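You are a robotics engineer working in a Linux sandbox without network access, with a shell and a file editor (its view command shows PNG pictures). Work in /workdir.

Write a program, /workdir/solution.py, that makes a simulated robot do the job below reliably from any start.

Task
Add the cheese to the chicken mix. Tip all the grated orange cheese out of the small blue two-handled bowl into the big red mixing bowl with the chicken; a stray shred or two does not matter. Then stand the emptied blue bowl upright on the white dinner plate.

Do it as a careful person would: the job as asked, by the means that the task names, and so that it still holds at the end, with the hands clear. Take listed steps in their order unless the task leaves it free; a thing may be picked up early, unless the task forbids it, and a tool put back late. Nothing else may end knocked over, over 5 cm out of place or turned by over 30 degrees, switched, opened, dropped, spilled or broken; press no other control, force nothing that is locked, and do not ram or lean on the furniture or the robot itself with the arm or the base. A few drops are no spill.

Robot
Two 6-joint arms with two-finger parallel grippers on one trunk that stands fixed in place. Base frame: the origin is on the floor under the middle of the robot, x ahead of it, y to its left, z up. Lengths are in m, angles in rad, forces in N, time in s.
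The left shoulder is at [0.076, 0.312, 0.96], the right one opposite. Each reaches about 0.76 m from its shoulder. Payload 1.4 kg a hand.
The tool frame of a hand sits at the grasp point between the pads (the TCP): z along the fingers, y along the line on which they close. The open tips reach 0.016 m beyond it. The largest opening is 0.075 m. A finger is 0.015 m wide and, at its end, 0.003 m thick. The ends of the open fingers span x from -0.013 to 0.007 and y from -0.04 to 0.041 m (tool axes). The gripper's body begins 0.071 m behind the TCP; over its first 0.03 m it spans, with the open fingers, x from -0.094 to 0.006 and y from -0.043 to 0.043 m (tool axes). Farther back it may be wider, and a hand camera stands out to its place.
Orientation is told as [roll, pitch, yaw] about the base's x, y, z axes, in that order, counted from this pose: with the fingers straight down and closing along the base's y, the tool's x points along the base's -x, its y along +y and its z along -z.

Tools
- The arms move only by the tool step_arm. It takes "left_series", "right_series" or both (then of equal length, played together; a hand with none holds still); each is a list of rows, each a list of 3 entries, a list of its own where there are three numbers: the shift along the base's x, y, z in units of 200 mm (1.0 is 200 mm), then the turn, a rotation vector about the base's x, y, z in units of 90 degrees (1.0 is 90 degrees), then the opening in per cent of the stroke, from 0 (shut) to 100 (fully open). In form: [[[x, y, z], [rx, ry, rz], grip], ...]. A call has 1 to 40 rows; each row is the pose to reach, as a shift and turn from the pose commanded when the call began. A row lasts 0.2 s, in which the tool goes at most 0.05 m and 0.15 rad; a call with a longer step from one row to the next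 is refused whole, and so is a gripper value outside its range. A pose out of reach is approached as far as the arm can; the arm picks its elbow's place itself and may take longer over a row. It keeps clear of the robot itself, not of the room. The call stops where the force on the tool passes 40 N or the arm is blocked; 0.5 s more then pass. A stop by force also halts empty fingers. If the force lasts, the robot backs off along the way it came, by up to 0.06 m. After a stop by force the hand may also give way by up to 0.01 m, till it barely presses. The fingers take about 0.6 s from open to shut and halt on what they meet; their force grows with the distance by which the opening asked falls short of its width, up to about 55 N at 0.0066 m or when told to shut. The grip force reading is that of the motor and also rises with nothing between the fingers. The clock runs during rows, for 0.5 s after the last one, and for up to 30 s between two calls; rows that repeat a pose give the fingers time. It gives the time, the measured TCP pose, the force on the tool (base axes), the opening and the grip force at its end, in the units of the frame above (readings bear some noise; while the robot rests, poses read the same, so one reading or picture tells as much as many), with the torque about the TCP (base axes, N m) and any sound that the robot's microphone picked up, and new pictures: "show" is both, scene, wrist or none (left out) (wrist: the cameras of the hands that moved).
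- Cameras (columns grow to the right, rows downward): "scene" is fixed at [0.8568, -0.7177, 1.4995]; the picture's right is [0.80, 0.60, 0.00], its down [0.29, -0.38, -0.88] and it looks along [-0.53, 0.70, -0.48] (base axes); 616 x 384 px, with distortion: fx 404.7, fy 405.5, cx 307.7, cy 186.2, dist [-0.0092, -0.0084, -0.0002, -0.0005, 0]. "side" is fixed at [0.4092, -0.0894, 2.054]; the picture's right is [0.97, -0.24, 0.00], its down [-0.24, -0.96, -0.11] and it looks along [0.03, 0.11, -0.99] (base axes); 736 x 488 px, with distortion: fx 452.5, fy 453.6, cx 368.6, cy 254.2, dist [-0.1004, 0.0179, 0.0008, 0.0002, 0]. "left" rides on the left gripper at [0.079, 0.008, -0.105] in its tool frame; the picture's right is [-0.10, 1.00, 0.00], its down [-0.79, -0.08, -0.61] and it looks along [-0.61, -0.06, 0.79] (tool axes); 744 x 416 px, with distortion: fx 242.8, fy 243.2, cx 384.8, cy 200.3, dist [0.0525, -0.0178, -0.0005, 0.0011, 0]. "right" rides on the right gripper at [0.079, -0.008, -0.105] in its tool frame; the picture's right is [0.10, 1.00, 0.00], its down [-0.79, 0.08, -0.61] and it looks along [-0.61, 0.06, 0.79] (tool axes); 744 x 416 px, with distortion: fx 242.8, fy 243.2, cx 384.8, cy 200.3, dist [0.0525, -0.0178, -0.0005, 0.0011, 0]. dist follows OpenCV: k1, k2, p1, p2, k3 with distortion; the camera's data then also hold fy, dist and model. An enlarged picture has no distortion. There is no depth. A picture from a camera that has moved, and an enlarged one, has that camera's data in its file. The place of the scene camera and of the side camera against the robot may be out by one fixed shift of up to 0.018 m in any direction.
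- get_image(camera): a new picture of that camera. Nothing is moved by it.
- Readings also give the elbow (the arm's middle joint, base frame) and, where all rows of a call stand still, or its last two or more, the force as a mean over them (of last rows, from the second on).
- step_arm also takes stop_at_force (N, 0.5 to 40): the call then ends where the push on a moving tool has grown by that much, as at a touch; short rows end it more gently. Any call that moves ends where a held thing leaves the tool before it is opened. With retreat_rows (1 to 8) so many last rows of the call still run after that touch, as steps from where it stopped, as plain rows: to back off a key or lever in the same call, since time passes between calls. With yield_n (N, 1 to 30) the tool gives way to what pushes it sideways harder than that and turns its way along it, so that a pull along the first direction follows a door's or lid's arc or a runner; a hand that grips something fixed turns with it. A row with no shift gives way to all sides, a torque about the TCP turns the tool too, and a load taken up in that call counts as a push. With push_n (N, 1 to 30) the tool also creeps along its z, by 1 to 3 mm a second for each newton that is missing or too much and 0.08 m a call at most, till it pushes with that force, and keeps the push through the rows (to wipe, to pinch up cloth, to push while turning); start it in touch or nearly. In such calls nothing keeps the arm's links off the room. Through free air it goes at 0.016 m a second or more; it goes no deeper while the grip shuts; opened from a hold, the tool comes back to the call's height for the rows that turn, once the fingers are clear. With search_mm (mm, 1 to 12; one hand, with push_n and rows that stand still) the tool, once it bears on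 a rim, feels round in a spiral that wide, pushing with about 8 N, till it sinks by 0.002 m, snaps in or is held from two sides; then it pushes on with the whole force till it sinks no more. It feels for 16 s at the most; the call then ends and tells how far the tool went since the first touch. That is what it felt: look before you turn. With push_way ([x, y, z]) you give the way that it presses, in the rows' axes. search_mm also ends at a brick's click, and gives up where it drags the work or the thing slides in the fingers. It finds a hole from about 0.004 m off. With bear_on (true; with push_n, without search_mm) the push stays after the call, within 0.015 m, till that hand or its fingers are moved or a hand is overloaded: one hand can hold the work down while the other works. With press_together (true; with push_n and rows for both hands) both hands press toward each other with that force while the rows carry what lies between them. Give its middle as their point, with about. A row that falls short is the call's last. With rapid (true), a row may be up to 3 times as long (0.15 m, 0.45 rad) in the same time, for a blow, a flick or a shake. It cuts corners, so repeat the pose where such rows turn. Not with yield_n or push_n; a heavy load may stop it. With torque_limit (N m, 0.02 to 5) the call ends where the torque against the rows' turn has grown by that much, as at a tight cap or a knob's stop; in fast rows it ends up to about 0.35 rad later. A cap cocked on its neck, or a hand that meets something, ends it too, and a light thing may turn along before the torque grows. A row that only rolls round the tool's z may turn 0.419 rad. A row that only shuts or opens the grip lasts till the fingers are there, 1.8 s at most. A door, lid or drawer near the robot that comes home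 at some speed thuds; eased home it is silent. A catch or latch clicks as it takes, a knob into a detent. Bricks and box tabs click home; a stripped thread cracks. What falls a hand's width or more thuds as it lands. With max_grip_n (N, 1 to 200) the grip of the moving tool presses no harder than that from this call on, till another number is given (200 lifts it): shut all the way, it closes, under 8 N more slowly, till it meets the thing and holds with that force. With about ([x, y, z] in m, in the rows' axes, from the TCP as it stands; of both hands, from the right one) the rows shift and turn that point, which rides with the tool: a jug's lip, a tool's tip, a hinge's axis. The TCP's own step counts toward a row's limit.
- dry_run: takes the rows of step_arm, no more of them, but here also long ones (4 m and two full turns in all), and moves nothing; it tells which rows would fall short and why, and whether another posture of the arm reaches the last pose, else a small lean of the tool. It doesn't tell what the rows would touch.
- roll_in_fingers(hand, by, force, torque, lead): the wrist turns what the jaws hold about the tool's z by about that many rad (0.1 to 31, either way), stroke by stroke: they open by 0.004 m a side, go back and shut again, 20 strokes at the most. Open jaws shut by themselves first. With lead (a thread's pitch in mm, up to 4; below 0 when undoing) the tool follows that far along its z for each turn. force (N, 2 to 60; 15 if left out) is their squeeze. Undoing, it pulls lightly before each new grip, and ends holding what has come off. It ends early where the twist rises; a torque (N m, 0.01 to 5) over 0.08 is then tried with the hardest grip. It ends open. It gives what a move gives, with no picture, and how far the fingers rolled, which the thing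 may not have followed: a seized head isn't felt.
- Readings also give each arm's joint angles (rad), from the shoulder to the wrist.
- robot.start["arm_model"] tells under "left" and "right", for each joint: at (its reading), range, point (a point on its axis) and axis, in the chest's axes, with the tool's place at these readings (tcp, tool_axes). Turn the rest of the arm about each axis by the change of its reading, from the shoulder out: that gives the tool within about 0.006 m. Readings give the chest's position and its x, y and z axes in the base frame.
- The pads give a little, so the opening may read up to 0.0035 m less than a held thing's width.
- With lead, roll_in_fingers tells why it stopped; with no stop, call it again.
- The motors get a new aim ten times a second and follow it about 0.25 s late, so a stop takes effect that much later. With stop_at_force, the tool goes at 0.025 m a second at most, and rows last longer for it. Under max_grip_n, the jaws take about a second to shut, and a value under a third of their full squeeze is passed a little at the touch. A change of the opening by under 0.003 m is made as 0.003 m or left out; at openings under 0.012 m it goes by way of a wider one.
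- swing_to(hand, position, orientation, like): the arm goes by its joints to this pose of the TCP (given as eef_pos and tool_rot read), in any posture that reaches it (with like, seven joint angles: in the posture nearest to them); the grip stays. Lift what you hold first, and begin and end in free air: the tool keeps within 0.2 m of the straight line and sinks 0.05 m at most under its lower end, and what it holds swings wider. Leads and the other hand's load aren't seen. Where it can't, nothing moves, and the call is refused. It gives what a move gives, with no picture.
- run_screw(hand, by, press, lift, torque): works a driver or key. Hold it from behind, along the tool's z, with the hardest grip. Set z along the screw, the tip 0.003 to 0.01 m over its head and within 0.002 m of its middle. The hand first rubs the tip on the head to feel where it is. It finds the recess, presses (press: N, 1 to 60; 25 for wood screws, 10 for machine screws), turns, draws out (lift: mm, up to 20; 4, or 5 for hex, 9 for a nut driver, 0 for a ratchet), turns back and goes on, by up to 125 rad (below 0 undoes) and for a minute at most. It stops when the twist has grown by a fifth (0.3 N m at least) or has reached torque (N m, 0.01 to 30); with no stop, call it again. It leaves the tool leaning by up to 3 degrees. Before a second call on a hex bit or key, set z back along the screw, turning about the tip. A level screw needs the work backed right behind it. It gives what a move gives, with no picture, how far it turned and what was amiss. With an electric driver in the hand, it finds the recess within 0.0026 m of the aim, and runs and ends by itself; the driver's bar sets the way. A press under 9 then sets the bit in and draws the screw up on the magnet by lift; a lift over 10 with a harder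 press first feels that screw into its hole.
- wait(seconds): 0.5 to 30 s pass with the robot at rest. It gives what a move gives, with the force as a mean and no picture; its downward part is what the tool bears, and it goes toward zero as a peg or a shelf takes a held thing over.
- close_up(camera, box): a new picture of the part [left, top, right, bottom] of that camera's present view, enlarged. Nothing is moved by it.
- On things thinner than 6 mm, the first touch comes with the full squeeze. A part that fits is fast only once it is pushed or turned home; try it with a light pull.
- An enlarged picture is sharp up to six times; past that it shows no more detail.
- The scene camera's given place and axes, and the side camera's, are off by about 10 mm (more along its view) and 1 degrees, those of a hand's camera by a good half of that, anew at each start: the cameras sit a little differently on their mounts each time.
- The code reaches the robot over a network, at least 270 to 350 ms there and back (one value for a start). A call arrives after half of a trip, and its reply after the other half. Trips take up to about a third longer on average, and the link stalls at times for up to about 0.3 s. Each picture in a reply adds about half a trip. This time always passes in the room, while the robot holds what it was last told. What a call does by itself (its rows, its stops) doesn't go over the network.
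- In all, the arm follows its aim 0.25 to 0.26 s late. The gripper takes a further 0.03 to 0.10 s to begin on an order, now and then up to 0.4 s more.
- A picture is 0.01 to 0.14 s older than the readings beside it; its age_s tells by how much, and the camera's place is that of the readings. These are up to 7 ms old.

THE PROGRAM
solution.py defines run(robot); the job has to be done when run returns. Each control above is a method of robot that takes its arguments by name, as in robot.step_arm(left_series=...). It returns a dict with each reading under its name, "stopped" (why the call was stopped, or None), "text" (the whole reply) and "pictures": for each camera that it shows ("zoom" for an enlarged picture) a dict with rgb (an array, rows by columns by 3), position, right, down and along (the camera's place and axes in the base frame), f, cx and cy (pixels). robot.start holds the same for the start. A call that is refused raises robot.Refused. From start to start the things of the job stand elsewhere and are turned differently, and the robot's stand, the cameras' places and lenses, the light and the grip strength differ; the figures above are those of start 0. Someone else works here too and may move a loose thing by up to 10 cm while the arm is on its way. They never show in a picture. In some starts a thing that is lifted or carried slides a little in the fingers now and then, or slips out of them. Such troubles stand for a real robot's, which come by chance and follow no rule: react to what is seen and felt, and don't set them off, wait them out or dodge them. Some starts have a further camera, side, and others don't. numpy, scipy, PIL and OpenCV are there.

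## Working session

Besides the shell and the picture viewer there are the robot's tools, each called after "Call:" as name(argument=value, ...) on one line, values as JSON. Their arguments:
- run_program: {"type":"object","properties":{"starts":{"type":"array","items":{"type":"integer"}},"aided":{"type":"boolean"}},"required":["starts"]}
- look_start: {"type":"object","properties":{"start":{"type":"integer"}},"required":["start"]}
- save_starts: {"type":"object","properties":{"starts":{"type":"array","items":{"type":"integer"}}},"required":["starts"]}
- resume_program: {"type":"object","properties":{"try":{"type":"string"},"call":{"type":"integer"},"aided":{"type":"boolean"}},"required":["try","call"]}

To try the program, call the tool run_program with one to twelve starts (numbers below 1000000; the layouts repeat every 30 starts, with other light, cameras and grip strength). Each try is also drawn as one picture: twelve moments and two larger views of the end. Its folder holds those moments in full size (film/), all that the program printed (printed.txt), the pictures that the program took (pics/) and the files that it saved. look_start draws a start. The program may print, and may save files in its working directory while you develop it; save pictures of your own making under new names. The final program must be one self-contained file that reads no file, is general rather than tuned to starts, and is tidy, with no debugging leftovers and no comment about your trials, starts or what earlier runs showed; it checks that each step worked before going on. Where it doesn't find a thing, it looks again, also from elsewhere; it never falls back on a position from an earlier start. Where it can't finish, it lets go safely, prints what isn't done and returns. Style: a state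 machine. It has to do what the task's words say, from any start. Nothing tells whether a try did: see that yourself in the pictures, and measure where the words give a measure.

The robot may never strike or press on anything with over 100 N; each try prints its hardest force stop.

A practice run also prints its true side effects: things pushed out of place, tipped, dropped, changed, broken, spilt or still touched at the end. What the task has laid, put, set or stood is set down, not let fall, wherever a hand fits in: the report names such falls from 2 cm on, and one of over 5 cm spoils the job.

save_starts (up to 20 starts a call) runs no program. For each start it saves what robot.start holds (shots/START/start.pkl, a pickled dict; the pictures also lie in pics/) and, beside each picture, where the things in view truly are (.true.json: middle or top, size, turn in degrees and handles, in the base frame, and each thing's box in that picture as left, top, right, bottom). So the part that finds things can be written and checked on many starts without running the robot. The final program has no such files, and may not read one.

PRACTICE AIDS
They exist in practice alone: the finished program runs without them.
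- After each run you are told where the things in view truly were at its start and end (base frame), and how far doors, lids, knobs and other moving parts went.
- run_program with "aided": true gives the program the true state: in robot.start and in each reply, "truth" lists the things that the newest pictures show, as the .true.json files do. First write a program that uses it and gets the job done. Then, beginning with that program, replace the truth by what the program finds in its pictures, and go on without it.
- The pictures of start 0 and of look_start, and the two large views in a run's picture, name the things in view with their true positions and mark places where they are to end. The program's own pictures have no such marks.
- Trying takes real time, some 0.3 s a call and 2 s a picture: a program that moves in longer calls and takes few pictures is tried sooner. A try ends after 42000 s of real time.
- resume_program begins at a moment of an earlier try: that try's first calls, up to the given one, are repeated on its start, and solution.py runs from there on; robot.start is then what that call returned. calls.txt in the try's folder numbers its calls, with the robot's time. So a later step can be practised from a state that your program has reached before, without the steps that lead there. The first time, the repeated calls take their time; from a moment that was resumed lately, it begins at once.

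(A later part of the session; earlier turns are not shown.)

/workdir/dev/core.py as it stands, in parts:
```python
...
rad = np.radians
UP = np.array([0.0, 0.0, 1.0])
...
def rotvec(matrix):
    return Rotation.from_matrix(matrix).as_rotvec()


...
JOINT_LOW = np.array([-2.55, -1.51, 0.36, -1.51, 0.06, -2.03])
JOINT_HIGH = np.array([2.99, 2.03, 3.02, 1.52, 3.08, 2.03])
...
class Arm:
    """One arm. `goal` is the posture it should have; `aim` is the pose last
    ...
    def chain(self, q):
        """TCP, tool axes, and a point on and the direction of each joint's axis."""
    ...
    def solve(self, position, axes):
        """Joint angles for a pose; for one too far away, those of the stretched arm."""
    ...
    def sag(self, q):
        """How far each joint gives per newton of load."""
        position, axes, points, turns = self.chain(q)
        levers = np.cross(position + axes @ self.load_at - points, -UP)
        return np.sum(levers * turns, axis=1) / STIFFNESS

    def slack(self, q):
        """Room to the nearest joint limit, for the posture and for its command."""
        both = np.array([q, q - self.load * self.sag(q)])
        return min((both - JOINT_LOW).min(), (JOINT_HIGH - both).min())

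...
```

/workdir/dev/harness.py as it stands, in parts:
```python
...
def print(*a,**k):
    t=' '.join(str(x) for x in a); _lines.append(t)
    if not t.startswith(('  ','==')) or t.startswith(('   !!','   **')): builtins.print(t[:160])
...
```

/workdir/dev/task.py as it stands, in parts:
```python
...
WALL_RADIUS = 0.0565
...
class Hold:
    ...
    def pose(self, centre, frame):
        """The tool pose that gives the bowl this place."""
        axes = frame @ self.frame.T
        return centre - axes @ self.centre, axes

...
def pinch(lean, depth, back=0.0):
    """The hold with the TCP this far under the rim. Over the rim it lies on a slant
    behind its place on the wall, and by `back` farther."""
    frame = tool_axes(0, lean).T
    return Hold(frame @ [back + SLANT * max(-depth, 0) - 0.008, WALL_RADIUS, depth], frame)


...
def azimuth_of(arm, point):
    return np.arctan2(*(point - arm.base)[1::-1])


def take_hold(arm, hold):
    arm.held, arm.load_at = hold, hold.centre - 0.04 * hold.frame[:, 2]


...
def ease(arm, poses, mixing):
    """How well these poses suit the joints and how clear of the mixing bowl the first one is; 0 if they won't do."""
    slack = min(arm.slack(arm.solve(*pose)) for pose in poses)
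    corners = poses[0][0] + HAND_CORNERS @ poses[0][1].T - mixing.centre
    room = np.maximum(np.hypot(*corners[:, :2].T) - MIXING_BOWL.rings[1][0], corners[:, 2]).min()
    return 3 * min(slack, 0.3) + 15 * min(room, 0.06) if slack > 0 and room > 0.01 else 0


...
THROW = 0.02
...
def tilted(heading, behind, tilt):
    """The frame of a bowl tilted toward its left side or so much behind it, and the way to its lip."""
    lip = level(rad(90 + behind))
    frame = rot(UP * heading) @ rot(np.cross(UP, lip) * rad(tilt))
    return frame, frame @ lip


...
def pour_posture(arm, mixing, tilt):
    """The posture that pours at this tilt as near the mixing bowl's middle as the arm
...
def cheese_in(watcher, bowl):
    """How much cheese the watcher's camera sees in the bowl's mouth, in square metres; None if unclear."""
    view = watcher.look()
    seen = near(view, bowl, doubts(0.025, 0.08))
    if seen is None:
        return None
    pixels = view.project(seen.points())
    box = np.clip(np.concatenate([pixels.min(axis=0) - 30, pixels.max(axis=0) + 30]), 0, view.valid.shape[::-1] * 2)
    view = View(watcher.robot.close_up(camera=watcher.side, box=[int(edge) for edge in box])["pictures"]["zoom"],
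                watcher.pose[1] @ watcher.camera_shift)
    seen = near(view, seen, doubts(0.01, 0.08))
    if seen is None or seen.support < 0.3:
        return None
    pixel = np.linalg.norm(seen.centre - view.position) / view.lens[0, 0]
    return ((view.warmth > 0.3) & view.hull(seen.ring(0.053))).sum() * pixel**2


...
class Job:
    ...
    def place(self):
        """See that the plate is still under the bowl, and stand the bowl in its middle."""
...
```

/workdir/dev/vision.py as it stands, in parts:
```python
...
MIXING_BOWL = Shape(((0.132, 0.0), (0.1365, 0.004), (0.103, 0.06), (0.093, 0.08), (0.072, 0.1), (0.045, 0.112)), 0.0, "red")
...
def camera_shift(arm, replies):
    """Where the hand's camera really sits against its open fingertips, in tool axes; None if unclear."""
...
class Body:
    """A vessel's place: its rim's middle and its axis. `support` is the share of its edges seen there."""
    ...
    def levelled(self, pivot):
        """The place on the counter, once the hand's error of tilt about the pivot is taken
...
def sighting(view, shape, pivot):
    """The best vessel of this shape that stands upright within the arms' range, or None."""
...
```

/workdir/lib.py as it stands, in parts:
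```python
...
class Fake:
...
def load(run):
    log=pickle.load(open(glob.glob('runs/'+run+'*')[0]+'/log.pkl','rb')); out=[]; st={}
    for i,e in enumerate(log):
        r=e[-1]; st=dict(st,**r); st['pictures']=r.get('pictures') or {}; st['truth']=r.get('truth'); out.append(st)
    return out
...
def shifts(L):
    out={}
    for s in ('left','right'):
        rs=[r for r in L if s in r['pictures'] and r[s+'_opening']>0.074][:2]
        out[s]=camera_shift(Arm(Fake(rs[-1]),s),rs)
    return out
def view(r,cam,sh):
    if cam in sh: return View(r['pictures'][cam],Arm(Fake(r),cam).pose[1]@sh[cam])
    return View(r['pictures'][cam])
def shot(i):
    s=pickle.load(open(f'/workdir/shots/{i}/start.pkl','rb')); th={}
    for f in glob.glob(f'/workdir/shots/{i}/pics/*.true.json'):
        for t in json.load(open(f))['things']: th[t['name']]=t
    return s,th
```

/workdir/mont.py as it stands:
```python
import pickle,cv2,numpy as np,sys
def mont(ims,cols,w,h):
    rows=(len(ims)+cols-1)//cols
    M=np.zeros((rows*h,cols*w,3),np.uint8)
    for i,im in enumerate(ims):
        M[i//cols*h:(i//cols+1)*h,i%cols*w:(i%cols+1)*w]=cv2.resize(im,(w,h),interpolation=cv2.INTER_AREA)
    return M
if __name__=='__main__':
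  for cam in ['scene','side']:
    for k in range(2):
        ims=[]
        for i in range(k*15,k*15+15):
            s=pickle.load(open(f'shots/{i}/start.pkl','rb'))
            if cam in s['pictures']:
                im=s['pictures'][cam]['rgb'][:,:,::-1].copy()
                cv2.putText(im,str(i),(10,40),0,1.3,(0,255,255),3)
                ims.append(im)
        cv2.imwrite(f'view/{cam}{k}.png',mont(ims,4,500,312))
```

```bash
cd /workdir; cat > an11.py <<'E'
from lib import *
exec(open('dev/task.py').read())
s,_=shot(0); A=Arm(Fake(s),'right')
def rs(q,w): 
    (p,R),(p2,R2)=A.place(q),A.place(q-w*A.sag(q)); return np.linalg.norm(rotvec(R@R2.T)),np.linalg.norm(p-p2),w*A.sag(q)[3]
def margins(q): 
    both=np.array([q,q-A.load*A.sag(q)]); return np.round(np.minimum((both-JOINT_LOW).min(0),(JOINT_HIGH-both).min(0)),2)
take_hold(A,pinch(rad(42),0.026)); A.load=4.2
for m in ([0.52,-0.115],[0.57,0.02],[0.67,0.02]):
    M=Body(MIXING_BOWL,np.append(m,1.022),UP); print(m); last=None
    for t in (0,10,20,35,50,65,80,95,110,120,130,138):
        q,sh=pour_posture(A,M,t); p,R=A.place(q)
        print('  ',t,'short %.3f'%sh,'empty %.2f %.3f %.2f'%rs(q,4.2),'full %.2f'%rs(q,6.3)[0],np.round(q,2),margins(q),'camz %.3f'%(p+R@[0.079,0,-0.105])[2],'' if last is None else 'step %.2f'%np.linalg.norm(rotvec(R@last.T))); last=R
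    az=azimuth_of(A,M.centre)
    for t in (130,140,150):
        o=[]
        for hd in range(40,181,10):
            for bh in range(-60,61,10):
                F,lip=tilted(az+rad(hd),bh,t); c=np.append((M.centre-THROW*F[:,2])[:2],1.09)-WALL_RADIUS*lip; p,R=A.held.pose(c,F); q=A.solve(p,R)
                low=min((p+R@[0.079,0,-0.105])[2]-0.021,q is None or 9)
                if A.slack(q)>0.0 and q[2]>0.6: o.append((round(rs(q,4.2)[0],3),hd,bh,round(A.slack(q),2),round(low,3),round(A.chain(q)[2][4][2],3)))
        print('  tilt',t,len(o),[tuple(map(float,x)) for x in sorted(o)[:4]],[tuple(map(float,x)) for x in sorted(o,key=lambda x:-x[3])[:2]])
E
python an11.py
```

```text
[0.52, -0.115]
   0 short 0.030 empty 0.10 0.026 0.06 full 0.15 [0.21 0.56 0.62 1.25 1.75 0.2 ] [2.76 1.47 0.24 0.27 1.33 1.82] camz 1.149 
   10 short 0.005 empty 0.12 0.031 0.07 full 0.18 [0.25 0.58 0.62 1.09 1.85 0.11] [2.74 1.45 0.24 0.43 1.23 1.9 ] camz 1.143 step 0.18
   20 short 0.000 empty 0.13 0.036 0.08 full 0.20 [0.29 0.45 0.9  0.81 1.94 0.  ] [2.7  1.58 0.51 0.71 1.13 2.01] camz 1.137 step 0.18
   35 short 0.000 empty 0.15 0.042 0.09 full 0.22 [ 0.33  0.28  1.27  0.37  2.04 -0.19] [2.66 1.75 0.88 1.15 1.03 1.84] camz 1.128 step 0.26
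   50 short 0.000 empty 0.16 0.048 0.10 full 0.24 [ 0.35  0.17  1.6  -0.14  1.96 -0.43] [2.64 1.65 1.22 1.27 1.12 1.6 ] camz 1.112 step 0.30
   65 short 0.000 empty 0.16 0.053 0.11 full 0.24 [ 0.34  0.14  1.85 -0.57  1.77 -0.66] [2.65 1.62 1.17 0.83 1.31 1.37] camz 1.100 step 0.32
   80 short 0.000 empty 0.16 0.053 0.11 full 0.24 [ 0.36  0.12  1.98 -0.78  1.64 -1.  ] [2.63 1.6  1.04 0.62 1.44 1.02] camz 1.118 step 0.37
   95 short 0.000 empty 0.17 0.055 0.11 full 0.25 [ 0.34  0.09  2.04 -0.81  1.33 -1.37] [2.65 1.57 0.98 0.59 1.27 0.64] camz 1.160 step 0.47
   110 short 0.000 empty 0.18 0.053 0.11 full 0.27 [ 0.31  0.08  2.15 -0.95  1.07 -1.67] [2.68 1.56 0.87 0.45 1.01 0.34] camz 1.186 step 0.40
   120 short 0.000 empty 0.18 0.048 0.10 full 0.26 [ 0.27  0.12  2.22 -1.2   0.9  -1.72] [2.72 1.6  0.8  0.21 0.84 0.28] camz 1.192 step 0.22
   130 short 0.000 empty 0.17 0.044 0.10 full 0.25 [ 0.27  0.17  2.29 -1.43  0.88 -1.82] [ 2.72  1.66  0.73 -0.02  0.82  0.18] camz 1.193 step 0.19
   138 short 0.000 empty 0.16 0.040 0.09 full 0.24 [ 0.27  0.25  2.33 -1.64  0.85 -1.88] [ 2.72  1.73  0.69 -0.22  0.79  0.12] camz 1.189 step 0.15
  tilt 130 4 [(0.155, 160.0, -40.0, 0.02, 1.206, 1.119), (0.169, 80.0, -10.0, 0.0, 1.172, 1.104), (0.17, 90.0, -10.0, 0.01, 1.172, 1.104), (0.173, 110.0, -20.0, 0.05, 1.185, 1.111)] [(0.173, 110.0, -20.0, 0.05, 1.185, 1.111), (0.155, 160.0, -40.0, 0.02, 1.206, 1.119)]
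  tilt 140 0 [] []
  tilt 150 0 [] []
[0.57, 0.02]
   0 short 0.140 empty 0.10 0.026 0.06 full 0.15 [0.39 0.53 0.66 1.23 1.75 0.2 ] [2.6  1.5  0.29 0.29 1.33 1.82] camz 1.149 
   10 short 0.110 empty 0.12 0.031 0.07 full 0.18 [0.43 0.59 0.6  1.1  1.85 0.11] [2.56 1.44 0.23 0.42 1.23 1.9 ] camz 1.143 step 0.18
   20 short 0.080 empty 0.13 0.037 0.08 full 0.20 [0.47 0.62 0.61 0.92 1.95 0.01] [2.52 1.41 0.23 0.6  1.13 2.01] camz 1.137 step 0.18
   35 short 0.030 empty 0.15 0.045 0.09 full 0.22 [ 0.52  0.69  0.63  0.58  2.05 -0.19] [2.47 1.34 0.25 0.94 1.02 1.84] camz 1.128 step 0.26
   50 short 0.000 empty 0.16 0.055 0.10 full 0.24 [ 0.53  0.64  0.94  0.06  1.97 -0.43] [2.46 1.39 0.55 1.46 1.11 1.6 ] camz 1.112 step 0.30
   65 short 0.000 empty 0.17 0.059 0.11 full 0.25 [ 0.53  0.55  1.29 -0.42  1.78 -0.66] [2.46 1.48 0.9  0.98 1.3  1.37] camz 1.100 step 0.32
   80 short 0.000 empty 0.17 0.060 0.11 full 0.25 [ 0.54  0.52  1.45 -0.65  1.65 -1.  ] [2.45 1.51 1.06 0.75 1.43 1.02] camz 1.118 step 0.37
   95 short 0.000 empty 0.17 0.062 0.11 full 0.26 [ 0.53  0.48  1.53 -0.69  1.34 -1.38] [2.46 1.55 1.14 0.71 1.28 0.63] camz 1.160 step 0.47
   110 short 0.000 empty 0.18 0.060 0.11 full 0.27 [ 0.51  0.46  1.66 -0.83  1.09 -1.67] [2.48 1.57 1.27 0.57 1.03 0.33] camz 1.186 step 0.40
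   120 short 0.000 empty 0.18 0.055 0.10 full 0.27 [ 0.47  0.48  1.73 -1.06  0.92 -1.74] [2.52 1.55 1.29 0.35 0.86 0.26] camz 1.192 step 0.22
   130 short 0.000 empty 0.18 0.052 0.10 full 0.27 [ 0.48  0.52  1.8  -1.27  0.9  -1.84] [2.51 1.51 1.22 0.14 0.84 0.16] camz 1.193 step 0.19
   138 short 0.000 empty 0.17 0.048 0.09 full 0.25 [ 0.47  0.57  1.83 -1.45  0.87 -1.9 ] [ 2.52  1.46  1.19 -0.03  0.81  0.1 ] camz 1.189 step 0.15
  tilt 130 8 [(0.166, 60.0, 0.0, 0.07, 1.156, 1.095), (0.171, 70.0, 0.0, 0.05, 1.156, 1.095), (0.171, 140.0, -30.0, 0.1, 1.197, 1.116), (0.173, 100.0, -10.0, 0.06, 1.172, 1.104)] [(0.173, 120.0, -20.0, 0.14, 1.185, 1.111), (0.177, 90.0, -10.0, 0.13, 1.172, 1.104)]
  tilt 140 0 [] []
  tilt 150 0 [] []
[0.67, 0.02]
   0 short 0.225 empty 0.10 0.026 0.06 full 0.15 [0.31 0.55 0.64 1.24 1.75 0.2 ] [2.68 1.48 0.26 0.28 1.33 1.82] camz 1.149 
   10 short 0.200 empty 0.12 0.031 0.07 full 0.18 [0.35 0.56 0.65 1.08 1.85 0.11] [2.64 1.47 0.27 0.44 1.23 1.9 ] camz 1.143 step 0.18
   20 short 0.170 empty 0.13 0.037 0.08 full 0.20 [0.39 0.6  0.66 0.9  1.95 0.01] [2.6  1.43 0.28 0.62 1.13 2.01] camz 1.137 step 0.18
   35 short 0.115 empty 0.15 0.045 0.09 full 0.22 [ 0.44  0.71  0.61  0.6   2.05 -0.19] [2.55 1.32 0.22 0.92 1.02 1.84] camz 1.128 step 0.26
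   50 short 0.060 empty 0.16 0.056 0.10 full 0.25 [ 0.46  0.83  0.61  0.19  1.97 -0.43] [2.53 1.2  0.23 1.33 1.11 1.6 ] camz 1.112 step 0.30
   65 short 0.020 empty 0.17 0.064 0.11 full 0.26 [ 0.45  0.94  0.63 -0.15  1.79 -0.66] [2.54 1.09 0.25 1.25 1.29 1.37] camz 1.100 step 0.32
   80 short 0.000 empty 0.17 0.067 0.11 full 0.26 [ 0.47  0.97  0.68 -0.33  1.65 -1.  ] [2.52 1.06 0.29 1.07 1.43 1.02] camz 1.118 step 0.37
   95 short 0.000 empty 0.18 0.069 0.11 full 0.27 [ 0.46  0.89  0.86 -0.42  1.35 -1.38] [2.53 1.14 0.47 0.98 1.29 0.63] camz 1.160 step 0.47
   110 short 0.000 empty 0.19 0.067 0.11 full 0.28 [ 0.44  0.82  1.07 -0.61  1.09 -1.67] [2.55 1.21 0.68 0.8  1.03 0.33] camz 1.186 step 0.40
   120 short 0.000 empty 0.19 0.062 0.10 full 0.28 [ 0.41  0.82  1.17 -0.83  0.93 -1.74] [2.58 1.21 0.79 0.57 0.87 0.26] camz 1.192 step 0.22
   130 short 0.000 empty 0.18 0.059 0.10 full 0.27 [ 0.41  0.83  1.26 -1.04  0.91 -1.85] [2.58 1.2  0.88 0.37 0.85 0.15] camz 1.193 step 0.19
   138 short 0.000 empty 0.18 0.055 0.10 full 0.26 [ 0.41  0.87  1.3  -1.21  0.88 -1.91] [2.58 1.16 0.91 0.21 0.82 0.09] camz 1.189 step 0.15
  tilt 130 20 [(0.159, 100.0, 0.0, 0.11, 1.156, 1.095), (0.16, 80.0, 10.0, 0.03, 1.139, 1.085), (0.162, 40.0, 10.0, 0.11, 1.139, 1.085), (0.162, 50.0, 20.0, 0.01, 1.122, 1.074)] [(0.168, 130.0, -20.0, 0.3, 1.185, 1.111), (0.179, 100.0, -10.0, 0.28, 1.172, 1.104)]
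  tilt 140 10 [(0.155, 40.0, 10.0, 0.02, 1.128, 1.057), (0.156, 130.0, -20.0, 0.0, 1.167, 1.079), (0.157, 180.0, -50.0, 0.16, 1.189, 1.087), (0.162, 160.0, -40.0, 0.17, 1.184, 1.086)] [(0.162, 160.0, -40.0, 0.17, 1.184, 1.086), (0.157, 180.0, -50.0, 0.16, 1.189, 1.087)]
  tilt 150 0 [] []
```

```bash
cd /workdir; f(){ cut -c1-150 runs/019_start$1/detail.txt | grep -v "sighting red\|locate red\|steepest\|tilt_of"; }; f 19 | sed -n '8,32p'; echo ----9; f 9 | sed -n '16,58p'; echo ---16; f 16 | tail -28; grep -h "cheese_in\|steepest" runs/019_start*/detail.txt | awk '{printf "%s:%s ", substr($2,1,1), substr($3,1,7)}'
```

```text
   9 locate blue at [ 519 -391  982] ax [-1.  1.] sup 0.82 err [18 -5  0]
== 9 pick t 18
   9 easiest_grip (array([19., 45.]), 'az -11', 'handles 40', 42.0)
   11 sighting blue at [ 510 -387  977] ax [-0. -1.] sup 0.78 err [ 8  1 -5]
   11 easiest_grip (array([19., 45.]), 'az -11', 'handles 40', 42.0)
   17 sight_bowl r blue at [ 505 -387  984] ax [ 0. -0.] sup 0.78 err [2 1 2] miss [ 1  0 -1]
   20 sight_bowl r blue at [ 505 -385  984] ax [0. 0.] sup 0.77 err [3 1 2] miss [-1  1 -1]
   !! 23 step_arm stopped in row 1 (right hand): the force on the tool passed its limit at 40 N (the readings are from after the stop); the commanded 
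pick: stopped in row 1 (right hand): the force on the tool passed its limit at 40 N (the readings are from after the stop); the commanded pose is now 
== 24 recover t 42
   24 let_go r W -0.0 miss [0 0 0]
== 27 find t 50
   29 sighting blue at [ 524 -392  973] ax [-1.  1.] sup 0.83 err [19 -6 -9]
   29 locate blue at [ 525 -391  982] ax [-1.  1.] sup 0.83 err [19 -5  0]
== 29 pick t 53
   29 easiest_grip (array([14., 45.]), 'az -11', 'handles 35', 38.0)
   31 sighting blue at [ 514 -387  977] ax [-1.  1.] sup 0.81 err [ 9 -1 -5]
   31 easiest_grip (array([ 9., 45.]), 'az -11', 'handles 35', 38.0)
   35 sight_bowl r blue at [ 509 -386  984] ax [-0. -0.] sup 0.79 err [3 0 2] miss [-1  0  0]
   38 sight_bowl r blue at [ 509 -386  985] ax [0. 0.] sup 0.75 err [3 0 3] miss [0 0 1]
   42 inspect_hold r c [-6 53 29] depth 29 lean 44 side -1 open 8.9 W -0.6/0.0 err [ 4 -1  5] tilt 0
== 44 carry_on t 82
   45 inspect_hold r c [-2 54 27] depth 27 lean 41 side -0 open 7.0 W 6.2/6.3 err [ 2 -1  8] tilt 4
== 45 pour t 83
   46 mixing_bowl_moved (np.False_, 'red at [ 476  -26 1022] ax [0. 0.] sup 0.00 err [ 2 -3  0]')
----9
   28 inspect_hold r c [-3 55 24] depth 24 lean 45 side -0 open 7.1 W -0.7/0.0 err [6 2 7] tilt 1
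== 30 carry_on t 54
   31 inspect_hold r c [-3 54 24] depth 24 lean 44 side -0 open 6.9 W 5.8/6.0 err [ 5  2 11] tilt 2
== 31 pour t 54
   32 mixing_bowl_moved (np.False_, 'red at [ 584   14 1022] ax [0. 0.] sup 0.00 err [14 -6  0]')
   34 inspect_hold r c [ 2 56 19] depth 19 lean 36 side 2 open 5.3 W 5.5/6.0 err [4 7 9] tilt 9
   35 mixing_bowl_moved (np.False_, 'red at [ 582   19 1022] ax [0. 0.] sup 0.00 err [12 -1  0]')
== 38 inspect t 83
   39 inspect_hold r c [ 5 58  7] depth 7 lean 32 side 2 open 3.9 W 4.1/4.2 err [4 6 8] tilt 14
   43 cheese_in 2.6315677604723486e-05
== 44 carry_on t 97
   45 inspect_hold r c [ 5 56  1] depth 1 lean 36 side 2 open 3.7 W 4.3/4.2 err [-4  6  4] tilt 77
== 45 set_back t 98
   47 inspect_hold r c [  5  59 -11] depth -11 lean 39 side 4 open 3.2 W 3.9/4.2 err [7 5 5] tilt 4
   50 let_go r W -0.6 miss [ 3 -1  8]
== 53 find t 120
   55 sighting blue at [ 544 -333  975] ax [-0. -1.] sup 0.88 err [16 -8 -7]
   55 locate blue at [ 546 -336  982] ax [-0. -1.] sup 0.88 err [ 18 -11   0]
== 55 pick t 123
   55 easiest_grip (array([-4., 45.]), 'az -4', 'handles 0', 13.0)
   57 sighting blue at [ 540 -328  982] ax [-1. -1.] sup 0.80 err [13 -3  0]
   57 easiest_grip (array([-3., 45.]), 'az -3', 'handles 0', 13.0)
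pick: the bowl is not where it was
== 61 recover t 133
   61 let_go r W -0.2 miss [ 0 -1  0]
== 64 find t 141
   66 sighting blue at [ 559 -266  977] ax [-0. -1.] sup 0.87 err [22 -6 -5]
   66 locate blue at [ 561 -269  982] ax [-0. -1.] sup 0.87 err [24 -8  0]
== 66 pick t 143
   66 easiest_grip (array([ 4., 45.]), 'az 4', 'handles 165', 13.0)
   68 sighting blue at [ 549 -259  983] ax [-1. -2.] sup 0.79 err [13  3  1]
   68 easiest_grip (array([ 5., 45.]), 'az 5', 'handles 0', 13.0)
   72 sight_bowl r blue at [ 541 -255  988] ax [ 0. -2.] sup 0.80 err [4 6 6] miss [0 0 0]
   75 sight_bowl r blue at [ 541 -256  988] ax [ 0. -2.] sup 0.75 err [4 5 6] miss [ 0  0 -2]
   79 inspect_hold r c [-6 54 29] depth 29 lean 46 side 0 open 9.4 W -0.5/0.0 err [5 5 7] tilt 0
== 81 carry_on t 172
   82 inspect_hold r c [-4 55 28] depth 28 lean 48 side 0 open 9.4 W 4.3/4.2 err [6 5 7] tilt 1
== 82 hand_over t 173
   84 inspect_hold r c [-2 55 29] depth 29 lean 40 side -0 open 7.8 W 3.6/4.2 err [-9  5  9] tilt 27
   87 sight_bowl l blue at [ 278   -3 1111] ax [-24.   1.] sup 0.67 err [ 0  3 -1] miss [ 1  2 -2]
   91 sight_bowl l blue at [ 279   -1 1112] ax [-25.   1.] sup 0.66 err [0 5 0] miss [0 0 1]
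   94 sight_bowl l blue at [ 281   -3 1114] ax [-25.   1.] sup 0.63 err [2 2 2] miss [0 0 0]
   98 inspect_hold l c [-9 54 30] depth 30 lean 49 side 1 open 10.1 W -0.2/0.0 err [2 2 3] tilt 27
---16
== 55 withdraw t 128
   55 aim_at white at [566 244 935] ax [-5. -4.] sup 0.93 err [-7 -9  1] stand [561 240 991] [ 0.99 -0.11  0.08]
   59 let_go r W -0.3 miss [ 3 -3  1]
== 62 carry_on t 144
   63 inspect_hold l c [-7 54 27] depth 27 lean 47 side 3 open 9.7 W 3.5/4.2 err [ -6 -23  34] tilt 24
== 63 seek_plate t 145
   65 inspect_hold l c [-5 54 28] depth 28 lean 47 side 3 open 9.7 W 3.4/4.2 err [ 3  4 22] tilt 5
   65 sighting white at [584 258 968] ax [-5. -4.] sup 0.85 err [11  5 33]
   65 aim_at white at [565 249 935] ax [-5. -4.] sup 0.85 err [-8 -4  1] stand [561 245 991] [ 0.99 -0.1   0.07]
== 65 place t 154
   67 inspect_hold l c [-5 54 27] depth 27 lean 47 side 3 open 9.7 W 3.4/4.2 err [ 4 -1 24] tilt 2
== 67 seek_plate t 160
   69 inspect_hold l c [-5 54 28] depth 28 lean 47 side 3 open 9.7 W 3.6/4.2 err [ 3  3 22] tilt 5
   69 sighting white at [583 257 968] ax [-5. -4.] sup 0.89 err [10  4 33]
   69 aim_at white at [565 248 935] ax [-5. -4.] sup 0.89 err [-8 -5  1] stand [561 244 991] [ 0.99 -0.1   0.07]
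== 69 place t 165
   71 inspect_hold l c [-5 54 28] depth 28 lean 47 side 3 open 9.7 W 3.4/4.2 err [ 4 -1 24] tilt 2
== 71 seek_plate t 170
   73 inspect_hold l c [-5 54 28] depth 28 lean 47 side 3 open 9.7 W 3.6/4.2 err [ 3  4 22] tilt 5
   73 sighting white at [583 257 967] ax [-5. -4.] sup 0.89 err [10  4 33]
   73 aim_at white at [565 248 935] ax [-5. -4.] sup 0.89 err [-8 -5  1] stand [560 244 991] [ 0.99 -0.1   0.07]
== 73 place t 176
   75 inspect_hold l c [-5 54 27] depth 27 lean 47 side 3 open 9.7 W 3.6/4.2 err [ 4 -1 25] tilt 2
   80 let_go l W -3.0 miss [ 8 -3 27]
== 82 check t 195
   84 sighting blue at [ 575  236 1015] ax [-5. -4.] sup 0.82 err [28 -2 27]
   84 locate blue at [558 230 982] ax [-5. -4.] sup 0.82 err [11 -9 -6]
   84 sighting white at [589 256 973] ax [-5. -4.] sup 0.93 err [17  3 39]
s:136 s:138 c:0.0 s:136 s:138 c:0.0 s:128 s:130 c:0.0 s:126 s:128 c:0.00011 s:126 s:126 c:0.00022 s:138 s:138 c:0.0 s:126 s:128 c:0.0 s:138 s:138 c:0.0 s:138 s:138 c:0.0 s:128 s:132 c:0.00041 s:128 s:128 c:7.05445 s:138 s:138 s:136 s:136 c:0.0 s:138 s:138 s:138 s:138 c:0.0 s:132 s:134 c:2.63156 
```

```bash
cd /workdir; cat > t13.py <<'E'
from lib import *
log=pickle.load(open('runs/019_start19/log.pkl','rb'))
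for i in range(20,25):
    n,kw,r=log[i]; print(i,n,len(kw.get('right_series',[])),kw.get('right_series',[[0,0,0]])[-1][2],r['right_eef_pos'],r['right_force'],r['right_torque'],r['right_opening'],r['right_gripper_force'])
print(log[23][2]['text'][:400])
print('descents')
for d in sorted(glob.glob('runs/01[89]*')):
    log=pickle.load(open(d+'/log.pkl','rb')); o=[]
    for i,(n,kw,r) in enumerate(log):
        if n=='step_arm' and 'right_series' in kw and kw['right_series'][-1][2]==20 and len(kw['right_series'])>5:
            r2=log[i+1][2]; p=log[i-1][2]
            o.append('dz %.0f F %s -> %s %.1f'%(1000*(r['right_eef_pos'][2]-p['right_eef_pos'][2]-0.2*kw['right_series'][-1][0][2]),np.round(r['right_force']).astype(int),np.round(r2['right_force']).astype(int),1000*r2['right_opening']))
    print(d[5:],' | '.join(o))
E
python t13.py
```

```text
20 step_arm 1 50 [0.5282, -0.4372, 0.9851] [-0.2, -0.8, 1.3] [0.09, 0.06, 0.07] 0.0381 0.0
21 step_arm 4 20 [0.5284, -0.4377, 0.9839] [-1.8, 1.3, 0.2] [0.04, -0.03, -0.02] 0.0152 0.1
22 step_arm 8 20 [0.5308, -0.4343, 0.9566] [-2.1, -0.8, 2.2] [0.06, 0.07, 0.08] 0.0152 0.1
23 step_arm 4 0 [0.5294, -0.4343, 0.9567] [0.9, -0.3, 0.7] [-0.13, 0.22, -0.01] 0.0085 51.0
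24 swing_to 0 0 [0.5293, -0.4346, 0.9566] [-1.3, -0.1, 0.0] [-0.16, 0.09, -0.01] 0.0085 51.2
time_s: 41.3
left_eef_pos: [0.2992, 0.3297, 1.1721]
left_tool_rot: [-0.004, -0.667, -0.003]
left_force: [-0.2, -0.4, 0.1]
left_mean force: [-1.13, 0.3, -2.03]
left_torque: [-0.01, -0.03, 0.01]
left_opening: 0.0751
left_gripper_force: 0.0
left_joint angles: [-0.176, -0.283, 0.0, 1.326, 1.436, 1.457, -0.141]
left_elbow: [0.0069, 0.291, 1.2141]
right_eef_pos: [0.5294, -0.4343, 0.9567]
right_tool_rot:
descents
018_start1 
018_start22 dz 7 F [ 4 -4  3] -> [ 2 -4  3] 10.2
018_start29 dz 6 F [0 1 1] -> [0 1 4] 9.0
018_start8 dz 9 F [0 0 2] -> [-2  0  3] 7.2
019_start1 dz 5 F [0 0 2] -> [-1  0  4] 9.6
019_start10 dz 6 F [0 0 2] -> [0 1 3] 8.1
019_start11 dz 3 F [0 0 3] -> [-1 -1  3] 9.7
019_start13 dz 9 F [0 2 3] -> [0 0 3] 8.0 | dz 4 F [-1 -1  3] -> [-1  0  4] 8.2 | dz 4 F [1 0 3] -> [-1  0  4] 9.0
019_start16 dz 3 F [1 1 2] -> [0 1 3] 7.8
019_start19 dz 5 F [-2 -1  2] -> [1 0 1] 8.5 | dz 4 F [ 0 -1  2] -> [-2  0  3] 8.9
019_start2 dz 2 F [-1  1  3] -> [0 0 4] 8.7
019_start21 dz 11 F [0 0 1] -> [ 0 -1  3] 8.6
019_start3 dz 3 F [ 2 -1  1] -> [ 2 -1  1] 9.4 | dz 7 F [ 0 -2  2] -> [-4  0  2] 7.7
019_start6 dz 6 F [-1 -2  2] -> [-1  0  5] 8.1 | dz 17 F [0 0 2] -> [-2 -1  4] 7.8 | dz 10 F [-1  0  2] -> [-2 -1  4] 8.4 | dz 5 F [ 0 -2  2] -> [-2 -1  4] 8.7
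019_start7 dz 12 F [ 0 -2  3] -> [ 2 -2  5] 10.9
019_start9 dz 10 F [-4  0  3] -> [-2  0  5] 7.1 | dz 4 F [0 0 2] -> [0 0 3] 9.7
```

```bash
cd /workdir; cat > t14.py <<'E'
from lib import *
exec(open('dev/task.py').read())
for d in sorted(glob.glob('runs/01[89]*')):
    L=load(d[5:]+'/../'+d[5:]) if 0 else None
    log=pickle.load(open(d+'/log.pkl','rb')); L=[]; st={}
    for e in log:
        r=e[-1]; st=dict(st,**r); st['pictures']=r.get('pictures') or {}; L.append(st)
    sh=shifts(L); T={t['name']:np.array(t['centre']) for r in L[:10] for t in r.get('truth') or [] if 'centre' in t}; o=[]
    for c,i in (('right',8),('left',7)):
        r=L[i]; a=Arm(Fake(r),c); v=view(r,c,sh); s=sighting(v,MIXING_BOWL,a.pose[0])
        if s is None: o.append('None'); continue
        t=T['mixing bowl']+[0,0,0.056]; o.append('%s raw %s ax %s lev %s %.2f'%(c[0],np.round((s.centre-t)*1000).astype(int),np.round(np.degrees(s.axis[:2])).astype(int),np.round((s.levelled(a.pose[0]).centre-t)*1000)[:2].astype(int),s.support))
    hov=[l for l in open(d+'/detail.txt') if 'inspect_hold r' in l][2:4] if glob.glob(d+'/detail.txt') else []
    print('%-12s'%d[5:],'%-48s'%o[0],'%-48s'%o[1],[h[h.index('err'):h.index('tilt')] for h in hov])
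E
python t14.py; sed -i "s/glob.glob('runs\/'+run+'\*')\[0\]/sorted(glob.glob('runs\/'+run+'*'))[0]/" lib.py
```

```text
018_start1   r raw [-19  15 -37] ax [6 0] lev [-3 18] 0.88    l raw [8 0 7] ax [2 0] lev [9 2] 0.87            []
018_start22  r raw [11 -4 13] ax [-1  0] lev [ 8 -5] 0.83     l raw [14  3 24] ax [-1  1] lev [10  7] 0.89     []Traceback (most recent call last):
  File "/workdir/t14.py", line 10, in <module>
    r=L[i]; a=Arm(Fake(r),c); v=view(r,c,sh); s=sighting(v,MIXING_BOWL,a.pose[0])
                                ~~~~^^^^^^^^
  File "/workdir/lib.py", line 24, in view
    if cam in sh: return View(r['pictures'][cam],Arm(Fake(r),cam).pose[1]@sh[cam])
                                                 ~~~~~~~~~~~~~~~~~~~~~~~~^~~~~~~~
ValueError: matmul: Input operand 1 does not have enough dimensions (has 0, gufunc core with signature (n?,k),(k,m?)->(n?,m?) requires 1)
```

```bash
cd /workdir; python - <<'E'
s=open('lib.py').read()
s=s.replace("        out[s]=camera_shift(Arm(Fake(rs[-1]),s),rs)\n","        out[s]=camera_shift(Arm(Fake(rs[-1]),s),rs)\n        if out[s] is None: out[s]=np.zeros(3); print('no shift',s)\n")
open('lib.py','w').write(s)
E
python t14.py; grep -h camera_shift runs/01[89]*/{detail,printed}.txt 2>/dev/null | awk '{$1="";$2=""; printf "%s", $0}'
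```

```text
018_start1   r raw [-19  15 -37] ax [6 0] lev [-3 18] 0.88    l raw [8 0 7] ax [2 0] lev [9 2] 0.87            []
018_start22  r raw [11 -4 13] ax [-1  0] lev [ 8 -5] 0.83     l raw [14  3 24] ax [-1  1] lev [10  7] 0.89     []
no shift right
018_start29  r raw [ 0 -1  7] ax [0 1] lev [-3  1] 0.86       l raw [-10 -12  -5] ax [ 0 -3] lev [-10 -14] 0.84 []
018_start8   r raw [ 8 -3 11] ax [0 0] lev [ 6 -3] 0.85       l raw [  1 -19  -6] ax [ 1 -1] lev [  3 -19] 0.89 []
019_start1   r raw [-19  14 -36] ax [6 0] lev [-4 17] 0.87    l raw [ 9 -1  7] ax [2 0] lev [10  1] 0.88       ['err [ 5 -2 -9] ', 'err [ 7 -5 -9] ']
no shift right
019_start10  r raw [ 16 -11  16] ax [-1  0] lev [ 12 -13] 0.85 l raw [13  1 17] ax [-1  0] lev [10  3] 0.89     ['err [ 5  6 14] ', 'err [ 7  5 15] ']
019_start11  r raw [20 -9 30] ax [-4  0] lev [ 11 -12] 0.87   l raw [-12  -3   6] ax [-2 -3] lev [-17  -6] 0.86 ['err [ 4 12 18] ', 'err [ 2  7 23] ']
019_start13  r raw [-11   7 -22] ax [ 4 -1] lev [1 7] 0.85    l raw [-67 -21 -55] ax [ 7 -4] lev [-50 -34] 0.83 ['err [ 6  6 -5] ', 'err [ 7  6 -5] ']
019_start16  r raw [ 5 11 25] ax [ 0 -3] lev [2 5] 0.86       l raw [ -9 -13  15] ax [-5 -5] lev [-21 -20] 0.84 ['err [ 4  3 10] ', 'err [ 4  0 11] ']
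019_start19  r raw [ 4 -5  8] ax [0 0] lev [ 3 -7] 0.84       l raw [-2 -1 -1] ax [ 1 -1] lev [-1 -2] 0.80     ['err [2 4 8] ', 'err [3 3 8] ']
no shift right
019_start2   r raw [-4  1  5] ax [0 2] lev [-6  3] 0.85       l raw [13 -6 32] ax [-2  0] lev [ 7 -3] 0.88     ['err [-2  4 12] ', 'err [-2  0 12] ']
019_start21  r raw [-12  13 -35] ax [4 1] lev [ 0 17] 0.89    l raw [19 11  8] ax [ 0 -2] lev [16 10] 0.89     ['err [ 6  0 -8] ', 'err [ -5  -4 -14] ']
019_start3   r raw [11 -8 25] ax [-5  2] lev [ 0 -6] 0.87     l raw [ 2 -4 22] ax [-4 -2] lev [-7 -5] 0.83     ['err [-1 -1 12] ', 'err [ 3 17 20] ']
019_start6   r raw [ 15 -14   0] ax [-1  2] lev [ 13 -12] 0.91 l raw [-1 -3 -8] ax [ 0 -3] lev [-2 -8] 0.80     ['err [5 1 3] ', 'err [8 0 5] ']
019_start7   r raw [12  2 17] ax [-4  2] lev [4 5] 0.88       l raw [16 -2  5] ax [1 1] lev [17  0] 0.82       ['err [ 2  7 16] ', 'err [-6  4 27] ']
019_start9   r raw [ 20 -14  15] ax [ 0 -1] lev [ 19 -18] 0.87 l raw [6 3 4] ax [2 0] lev [8 5] 0.83            ['err [4 7 9] ', 'err [4 6 8] ']
  [ 3 -2 5]  [-1 3 -3]  None  [ 4 -1 -5]  [8 3 8]  [-1 0 -2]  [-6 3 -2]  [-4 0 -1]  [ 9 0 -5]  [ 6 -2 -1]  [-1 0 -1]  [-2 -5 -1]  None  [-2 -7 5]  [ 5 -1 -8]  [-5 1 8]  [-4 -1 3]  [ 0 -6 -5]  [ 4 4 -10]  [-4 -5 8]  [-3 8 2]  [-2 2 0]  [-4 3 6]  [-1 -6 4]  [ 3 -2 5]  [-1 4 -3]  [-1 5 0]  [ 6 -1 -1]  None  [6 6 0]  [ 7 -2 -11]  [ 2 -5 -2]
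```

```bash
cd /workdir; ls; cat mk.sh; wc -l dev/*.py; cat dev/core.py
```

```text
an1.py
an10.py
an11.py
an2.py
an3.py
an4.py
an5.py
an6.py
an7.py
an8.py
an9.py
chk.py
dev
dev_017
exp2.py
exp_head.py
fitk.py
gap.py
gap2.py
kin.py
lib.py
lst.py
meas.py
mk.sh
mont.py
pics
runs
shots
solution.py
start0
t1.py
t10.py
t11.py
t12.py
t13.py
t14.py
t2.py
t3.py
t4.py
t5.py
t6.py
t7.py
t8.py
t9.py
tips.py
tips2.py
view
vw.py
#!/bin/bash
cd /workdir
if [ "$1" = final ]; then cat dev/core.py dev/vision.py dev/task.py > solution.py; else cat dev/core.py dev/vision.py dev/task.py dev/harness.py > solution.py; fi
python -c "import ast;ast.parse(open('solution.py').read())" && wc -l solution.py
  210 dev/core.py
   73 dev/e1.py
   23 dev/e2.py
   33 dev/e3.py
   74 dev/harness.py
  548 dev/task.py
  318 dev/vision.py
 1279 total
import copy
from collections import Counter
from contextlib import suppress
from dataclasses import dataclass

import cv2
import numpy as np
from scipy.optimize import least_squares
from scipy.spatial.transform import Rotation

rad = np.radians
UP = np.array([0.0, 0.0, 1.0])

# ---------------------------------------------------------------- geometry

FINGERS_DOWN = np.diag([-1.0, 1.0, -1.0])


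def rot(vector):
    return cv2.Rodrigues(np.asarray(vector, float))[0]


def rotvec(matrix):
    return Rotation.from_matrix(matrix).as_rotvec()


def level(azimuth):
    return np.array([np.cos(azimuth), np.sin(azimuth), 0.0])


def unit(vector):
    return vector / np.linalg.norm(vector)


def wrap(angle, period=2 * np.pi):
    return (angle + period / 2) % period - period / 2


def tool_axes(heading, lean):
    """Fingers pointing down, then leant forward toward the heading."""
    return rot(UP * heading) @ rot([0, -lean, 0]) @ FINGERS_DOWN


# ---------------------------------------------------------------- arms

UPPER_ARM, FOREARM, WRIST_LINK, ELBOW_BEND = 0.264, 0.2523, 0.074, 0.24
SHOULDER_OFFSET = 0.02
TCP_FROM_WRIST = np.array([0.0441, 0.0, 0.1662])
JOINT_LOW = np.array([-2.55, -1.51, 0.36, -1.51, 0.06, -2.03])
JOINT_HIGH = np.array([2.99, 2.03, 3.02, 1.52, 3.08, 2.03])
STIFFNESS = np.array([80.0, 80.0, 80.0, 10.0, 10.0, 10.0])
MOST_ROWS = 40


class Upset(Exception):
    """A step did not go as it should."""


class Arm:
    """One arm. `goal` is the posture it should have; `aim` is the pose last
    commanded, which leads the goal by as much as the soft joints sag."""

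    def __init__(self, robot, side):
        self.robot, self.side = robot, side
        self.sign = 1 if side == "right" else -1
        self.base = np.array([0.06, -0.3 * self.sign, 0.96])
        self.reply = robot.start
        self.aim = self.pose
        self.goal = self.joints
        self.trim = np.zeros(6)
        self.grip = 100
        self.load, self.load_at = 0.0, np.zeros(3)
        self.camera_shift = np.zeros(3)
        self.held = None

    @property
    def pose(self):
        turn = Rotation.from_euler("xyz", self.reply[self.side + "_tool_rot"])
        return np.array(self.reply[self.side + "_eef_pos"]), turn.as_matrix() @ FINGERS_DOWN

    @property
    def joints(self):
        return self.solve(*self.pose)

    @property
    def opening(self):
        return self.reply[self.side + "_opening"]

    @property
    def holding(self):
        return self.held is not None and self.opening > 0.0012

    def chain(self, q):
        """TCP, tool axes, and a point on and the direction of each joint's axis."""
        s = self.sign
        plane = rot(UP * s * q[0])
        pitches = q[1], q[1] + q[2] - ELBOW_BEND, q[1] + q[2] + q[3]
        points = [self.base, self.base + plane[:, 0] * SHOULDER_OFFSET]
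        for length, pitch in zip((UPPER_ARM, FOREARM, WRIST_LINK), pitches):
            points.append(points[-1] + length * (plane[:, 0] * np.sin(pitch) + UP * np.cos(pitch)))
        wrist = plane @ rot([0, pitches[2], 0])
        axes = wrist @ rot([s * (q[4] - np.pi / 2), 0, 0]) @ rot(UP * s * q[5])
        turns = [s * UP, plane[:, 1], plane[:, 1], plane[:, 1], s * wrist[:, 0], s * axes[:, 2]]
        return points[-1] + axes @ TCP_FROM_WRIST, axes, np.array(points + points[-1:]), np.array(turns)

    def place(self, q):
        return self.chain(q)[:2]

    def solve(self, position, axes):
        """Joint angles for a pose; for one too far away, those of the stretched arm."""
        s = self.sign
        wrist = position - axes @ TCP_FROM_WRIST - self.base
        azimuth = np.arctan2(wrist[1], wrist[0])
        local = rot(-UP * azimuth) @ axes
        z = local[:, 2]
        pitch = (np.arctan2(z[0], z[2]) + 1.5) % (2 * np.pi) - 1.5
        out = np.hypot(wrist[0], wrist[1]) - SHOULDER_OFFSET - WRIST_LINK * np.sin(pitch)
        up = wrist[2] - WRIST_LINK * np.cos(pitch)
        bend = np.arccos(np.clip((out**2 + up**2 - UPPER_ARM**2 - FOREARM**2) / (2 * UPPER_ARM * FOREARM), -1, 0.995))
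        shoulder = np.arctan2(out, up) - np.arctan2(FOREARM * np.sin(bend), UPPER_ARM + FOREARM * np.cos(bend))
        elbow = bend + ELBOW_BEND
        x = np.array([np.cos(pitch), 0, -np.sin(pitch)])
        roll = np.arctan2(local[:, 0] @ np.cross(z, x), local[:, 0] @ x)
        return np.array([s * azimuth, shoulder, elbow, pitch - shoulder - elbow,
                         np.pi / 2 - s * np.arcsin(z[1]), s * roll])

    def sag(self, q):
        """How far each joint gives per newton of load."""
        position, axes, points, turns = self.chain(q)
        levers = np.cross(position + axes @ self.load_at - points, -UP)
        return np.sum(levers * turns, axis=1) / STIFFNESS

    def slack(self, q):
        """Room to the nearest joint limit, for the posture and for its command."""
        both = np.array([q, q - self.load * self.sag(q)])
        return min((both - JOINT_LOW).min(), (JOINT_HIGH - both).min())

    def felt_load(self):
        q = self.joints
        sag, weight = self.sag(q), np.array([0, 1, 1, 0.5, 0.5, 0.5])
        return float((weight * sag) @ (q - self.solve(*self.aim)) / ((weight * sag) @ sag))

    def follow(self, path, load=None, keep_trim=False, **options):
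        """Pass through the postures, one a row, allowing for `load`: a new value or one for each posture."""
        shares = np.minimum(np.arange(1, len(path) + 1) / min(len(path), 8), 1)
        loads = self.load if load is None else load
        loads = loads if np.ndim(loads) else self.load + shares * (loads - self.load)
        aims, last = [], self.solve(*self.aim)
        for q, share, load in zip(path, shares, loads):
            lead = self.trim * (1 if keep_trim else 1 - share) - load * self.sag(q)
            command = np.clip(q + lead, JOINT_LOW, JOINT_HIGH)
            (a, a_axes), (b, b_axes) = self.place(last), self.place(command)
            rows = 1 + int(max(np.linalg.norm(b - a) / 0.047, np.linalg.norm(rotvec(b_axes @ a_axes.T)) / 0.14))
            aims += [self.place(last + (command - last) * (k + 1) / rows) for k in range(rows)]
            last = command
        self.load = loads[-1]
        while aims:
            batch, aims = aims[:MOST_ROWS], aims[MOST_ROWS:]
            rows = [[list((p - self.aim[0]) / 0.2), list(rotvec(axes @ self.aim[1].T) / (np.pi / 2)), self.grip]
                    for p, axes in batch]
            self.reply = self.robot.step_arm(**{self.side + "_series": rows}, **options)
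            trouble = self.reply["stopped"] or next((key for key in self.reply if "out of reach" in key), None)
            if trouble:
                self.regain()
                raise Upset(trouble)
            self.aim = batch[-1]
        self.goal = path[-1]
        self.trim = self.trim * keep_trim

    def regain(self):
        """A stop leaves the command unknown: give a new one that keeps the arm where it is."""
        self.load *= self.holding
        self.goal, self.trim = self.joints, np.zeros(6)
        command = np.clip(self.goal - self.load * self.sag(self.goal), JOINT_LOW, JOINT_HIGH)
        self.aim = position, axes = self.place(command)
        self.reply = self.robot.swing_to(hand=self.side, position=list(position), like=list(np.insert(command, 2, 0)),
                                         orientation=list(Rotation.from_matrix(axes @ FINGERS_DOWN).as_euler("xyz")))

    def line(self, *poses, step=0.03, turn=0.08):
        """Postures along straight lines from the goal through the poses."""
        path, (a, a_axes) = [], self.place(self.goal)
        for b, b_axes in poses:
            b, swing = np.asarray(b, float), rotvec(b_axes @ a_axes.T)
            rows = 1 + int(max(np.linalg.norm(b - a) / step, np.linalg.norm(swing) / turn))
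            path += [self.solve(a + (b - a) * k / rows, rot(swing * k / rows) @ a_axes) for k in range(1, rows + 1)]
            a, a_axes = b, b_axes
        return path

    def move(self, *poses, step=0.03, turn=0.08, **options):
        path = self.line(*poses, step=step, turn=turn)
        self.follow(path + path[-1:], **options)

    def stay(self, rows=1, **options):
        self.follow([self.goal] * rows, keep_trim=True, **options)

    def set_grip(self, grip):
        self.grip = grip
        self.stay(4)

    def look(self):
        self.stay(show="wrist")
        return View(self.reply["pictures"][self.side], self.pose[1] @ self.camera_shift)

    def settle(self, within=0.002):
        """Take up what friction leaves between the arm and its goal."""
        for _ in range(3):
            if np.linalg.norm(self.pose[0] - self.place(self.goal)[0]) < within:
                return
            self.trim = self.trim + np.clip(0.8 * (self.goal - self.joints), -0.04, 0.04)
            self.stay(2)
```

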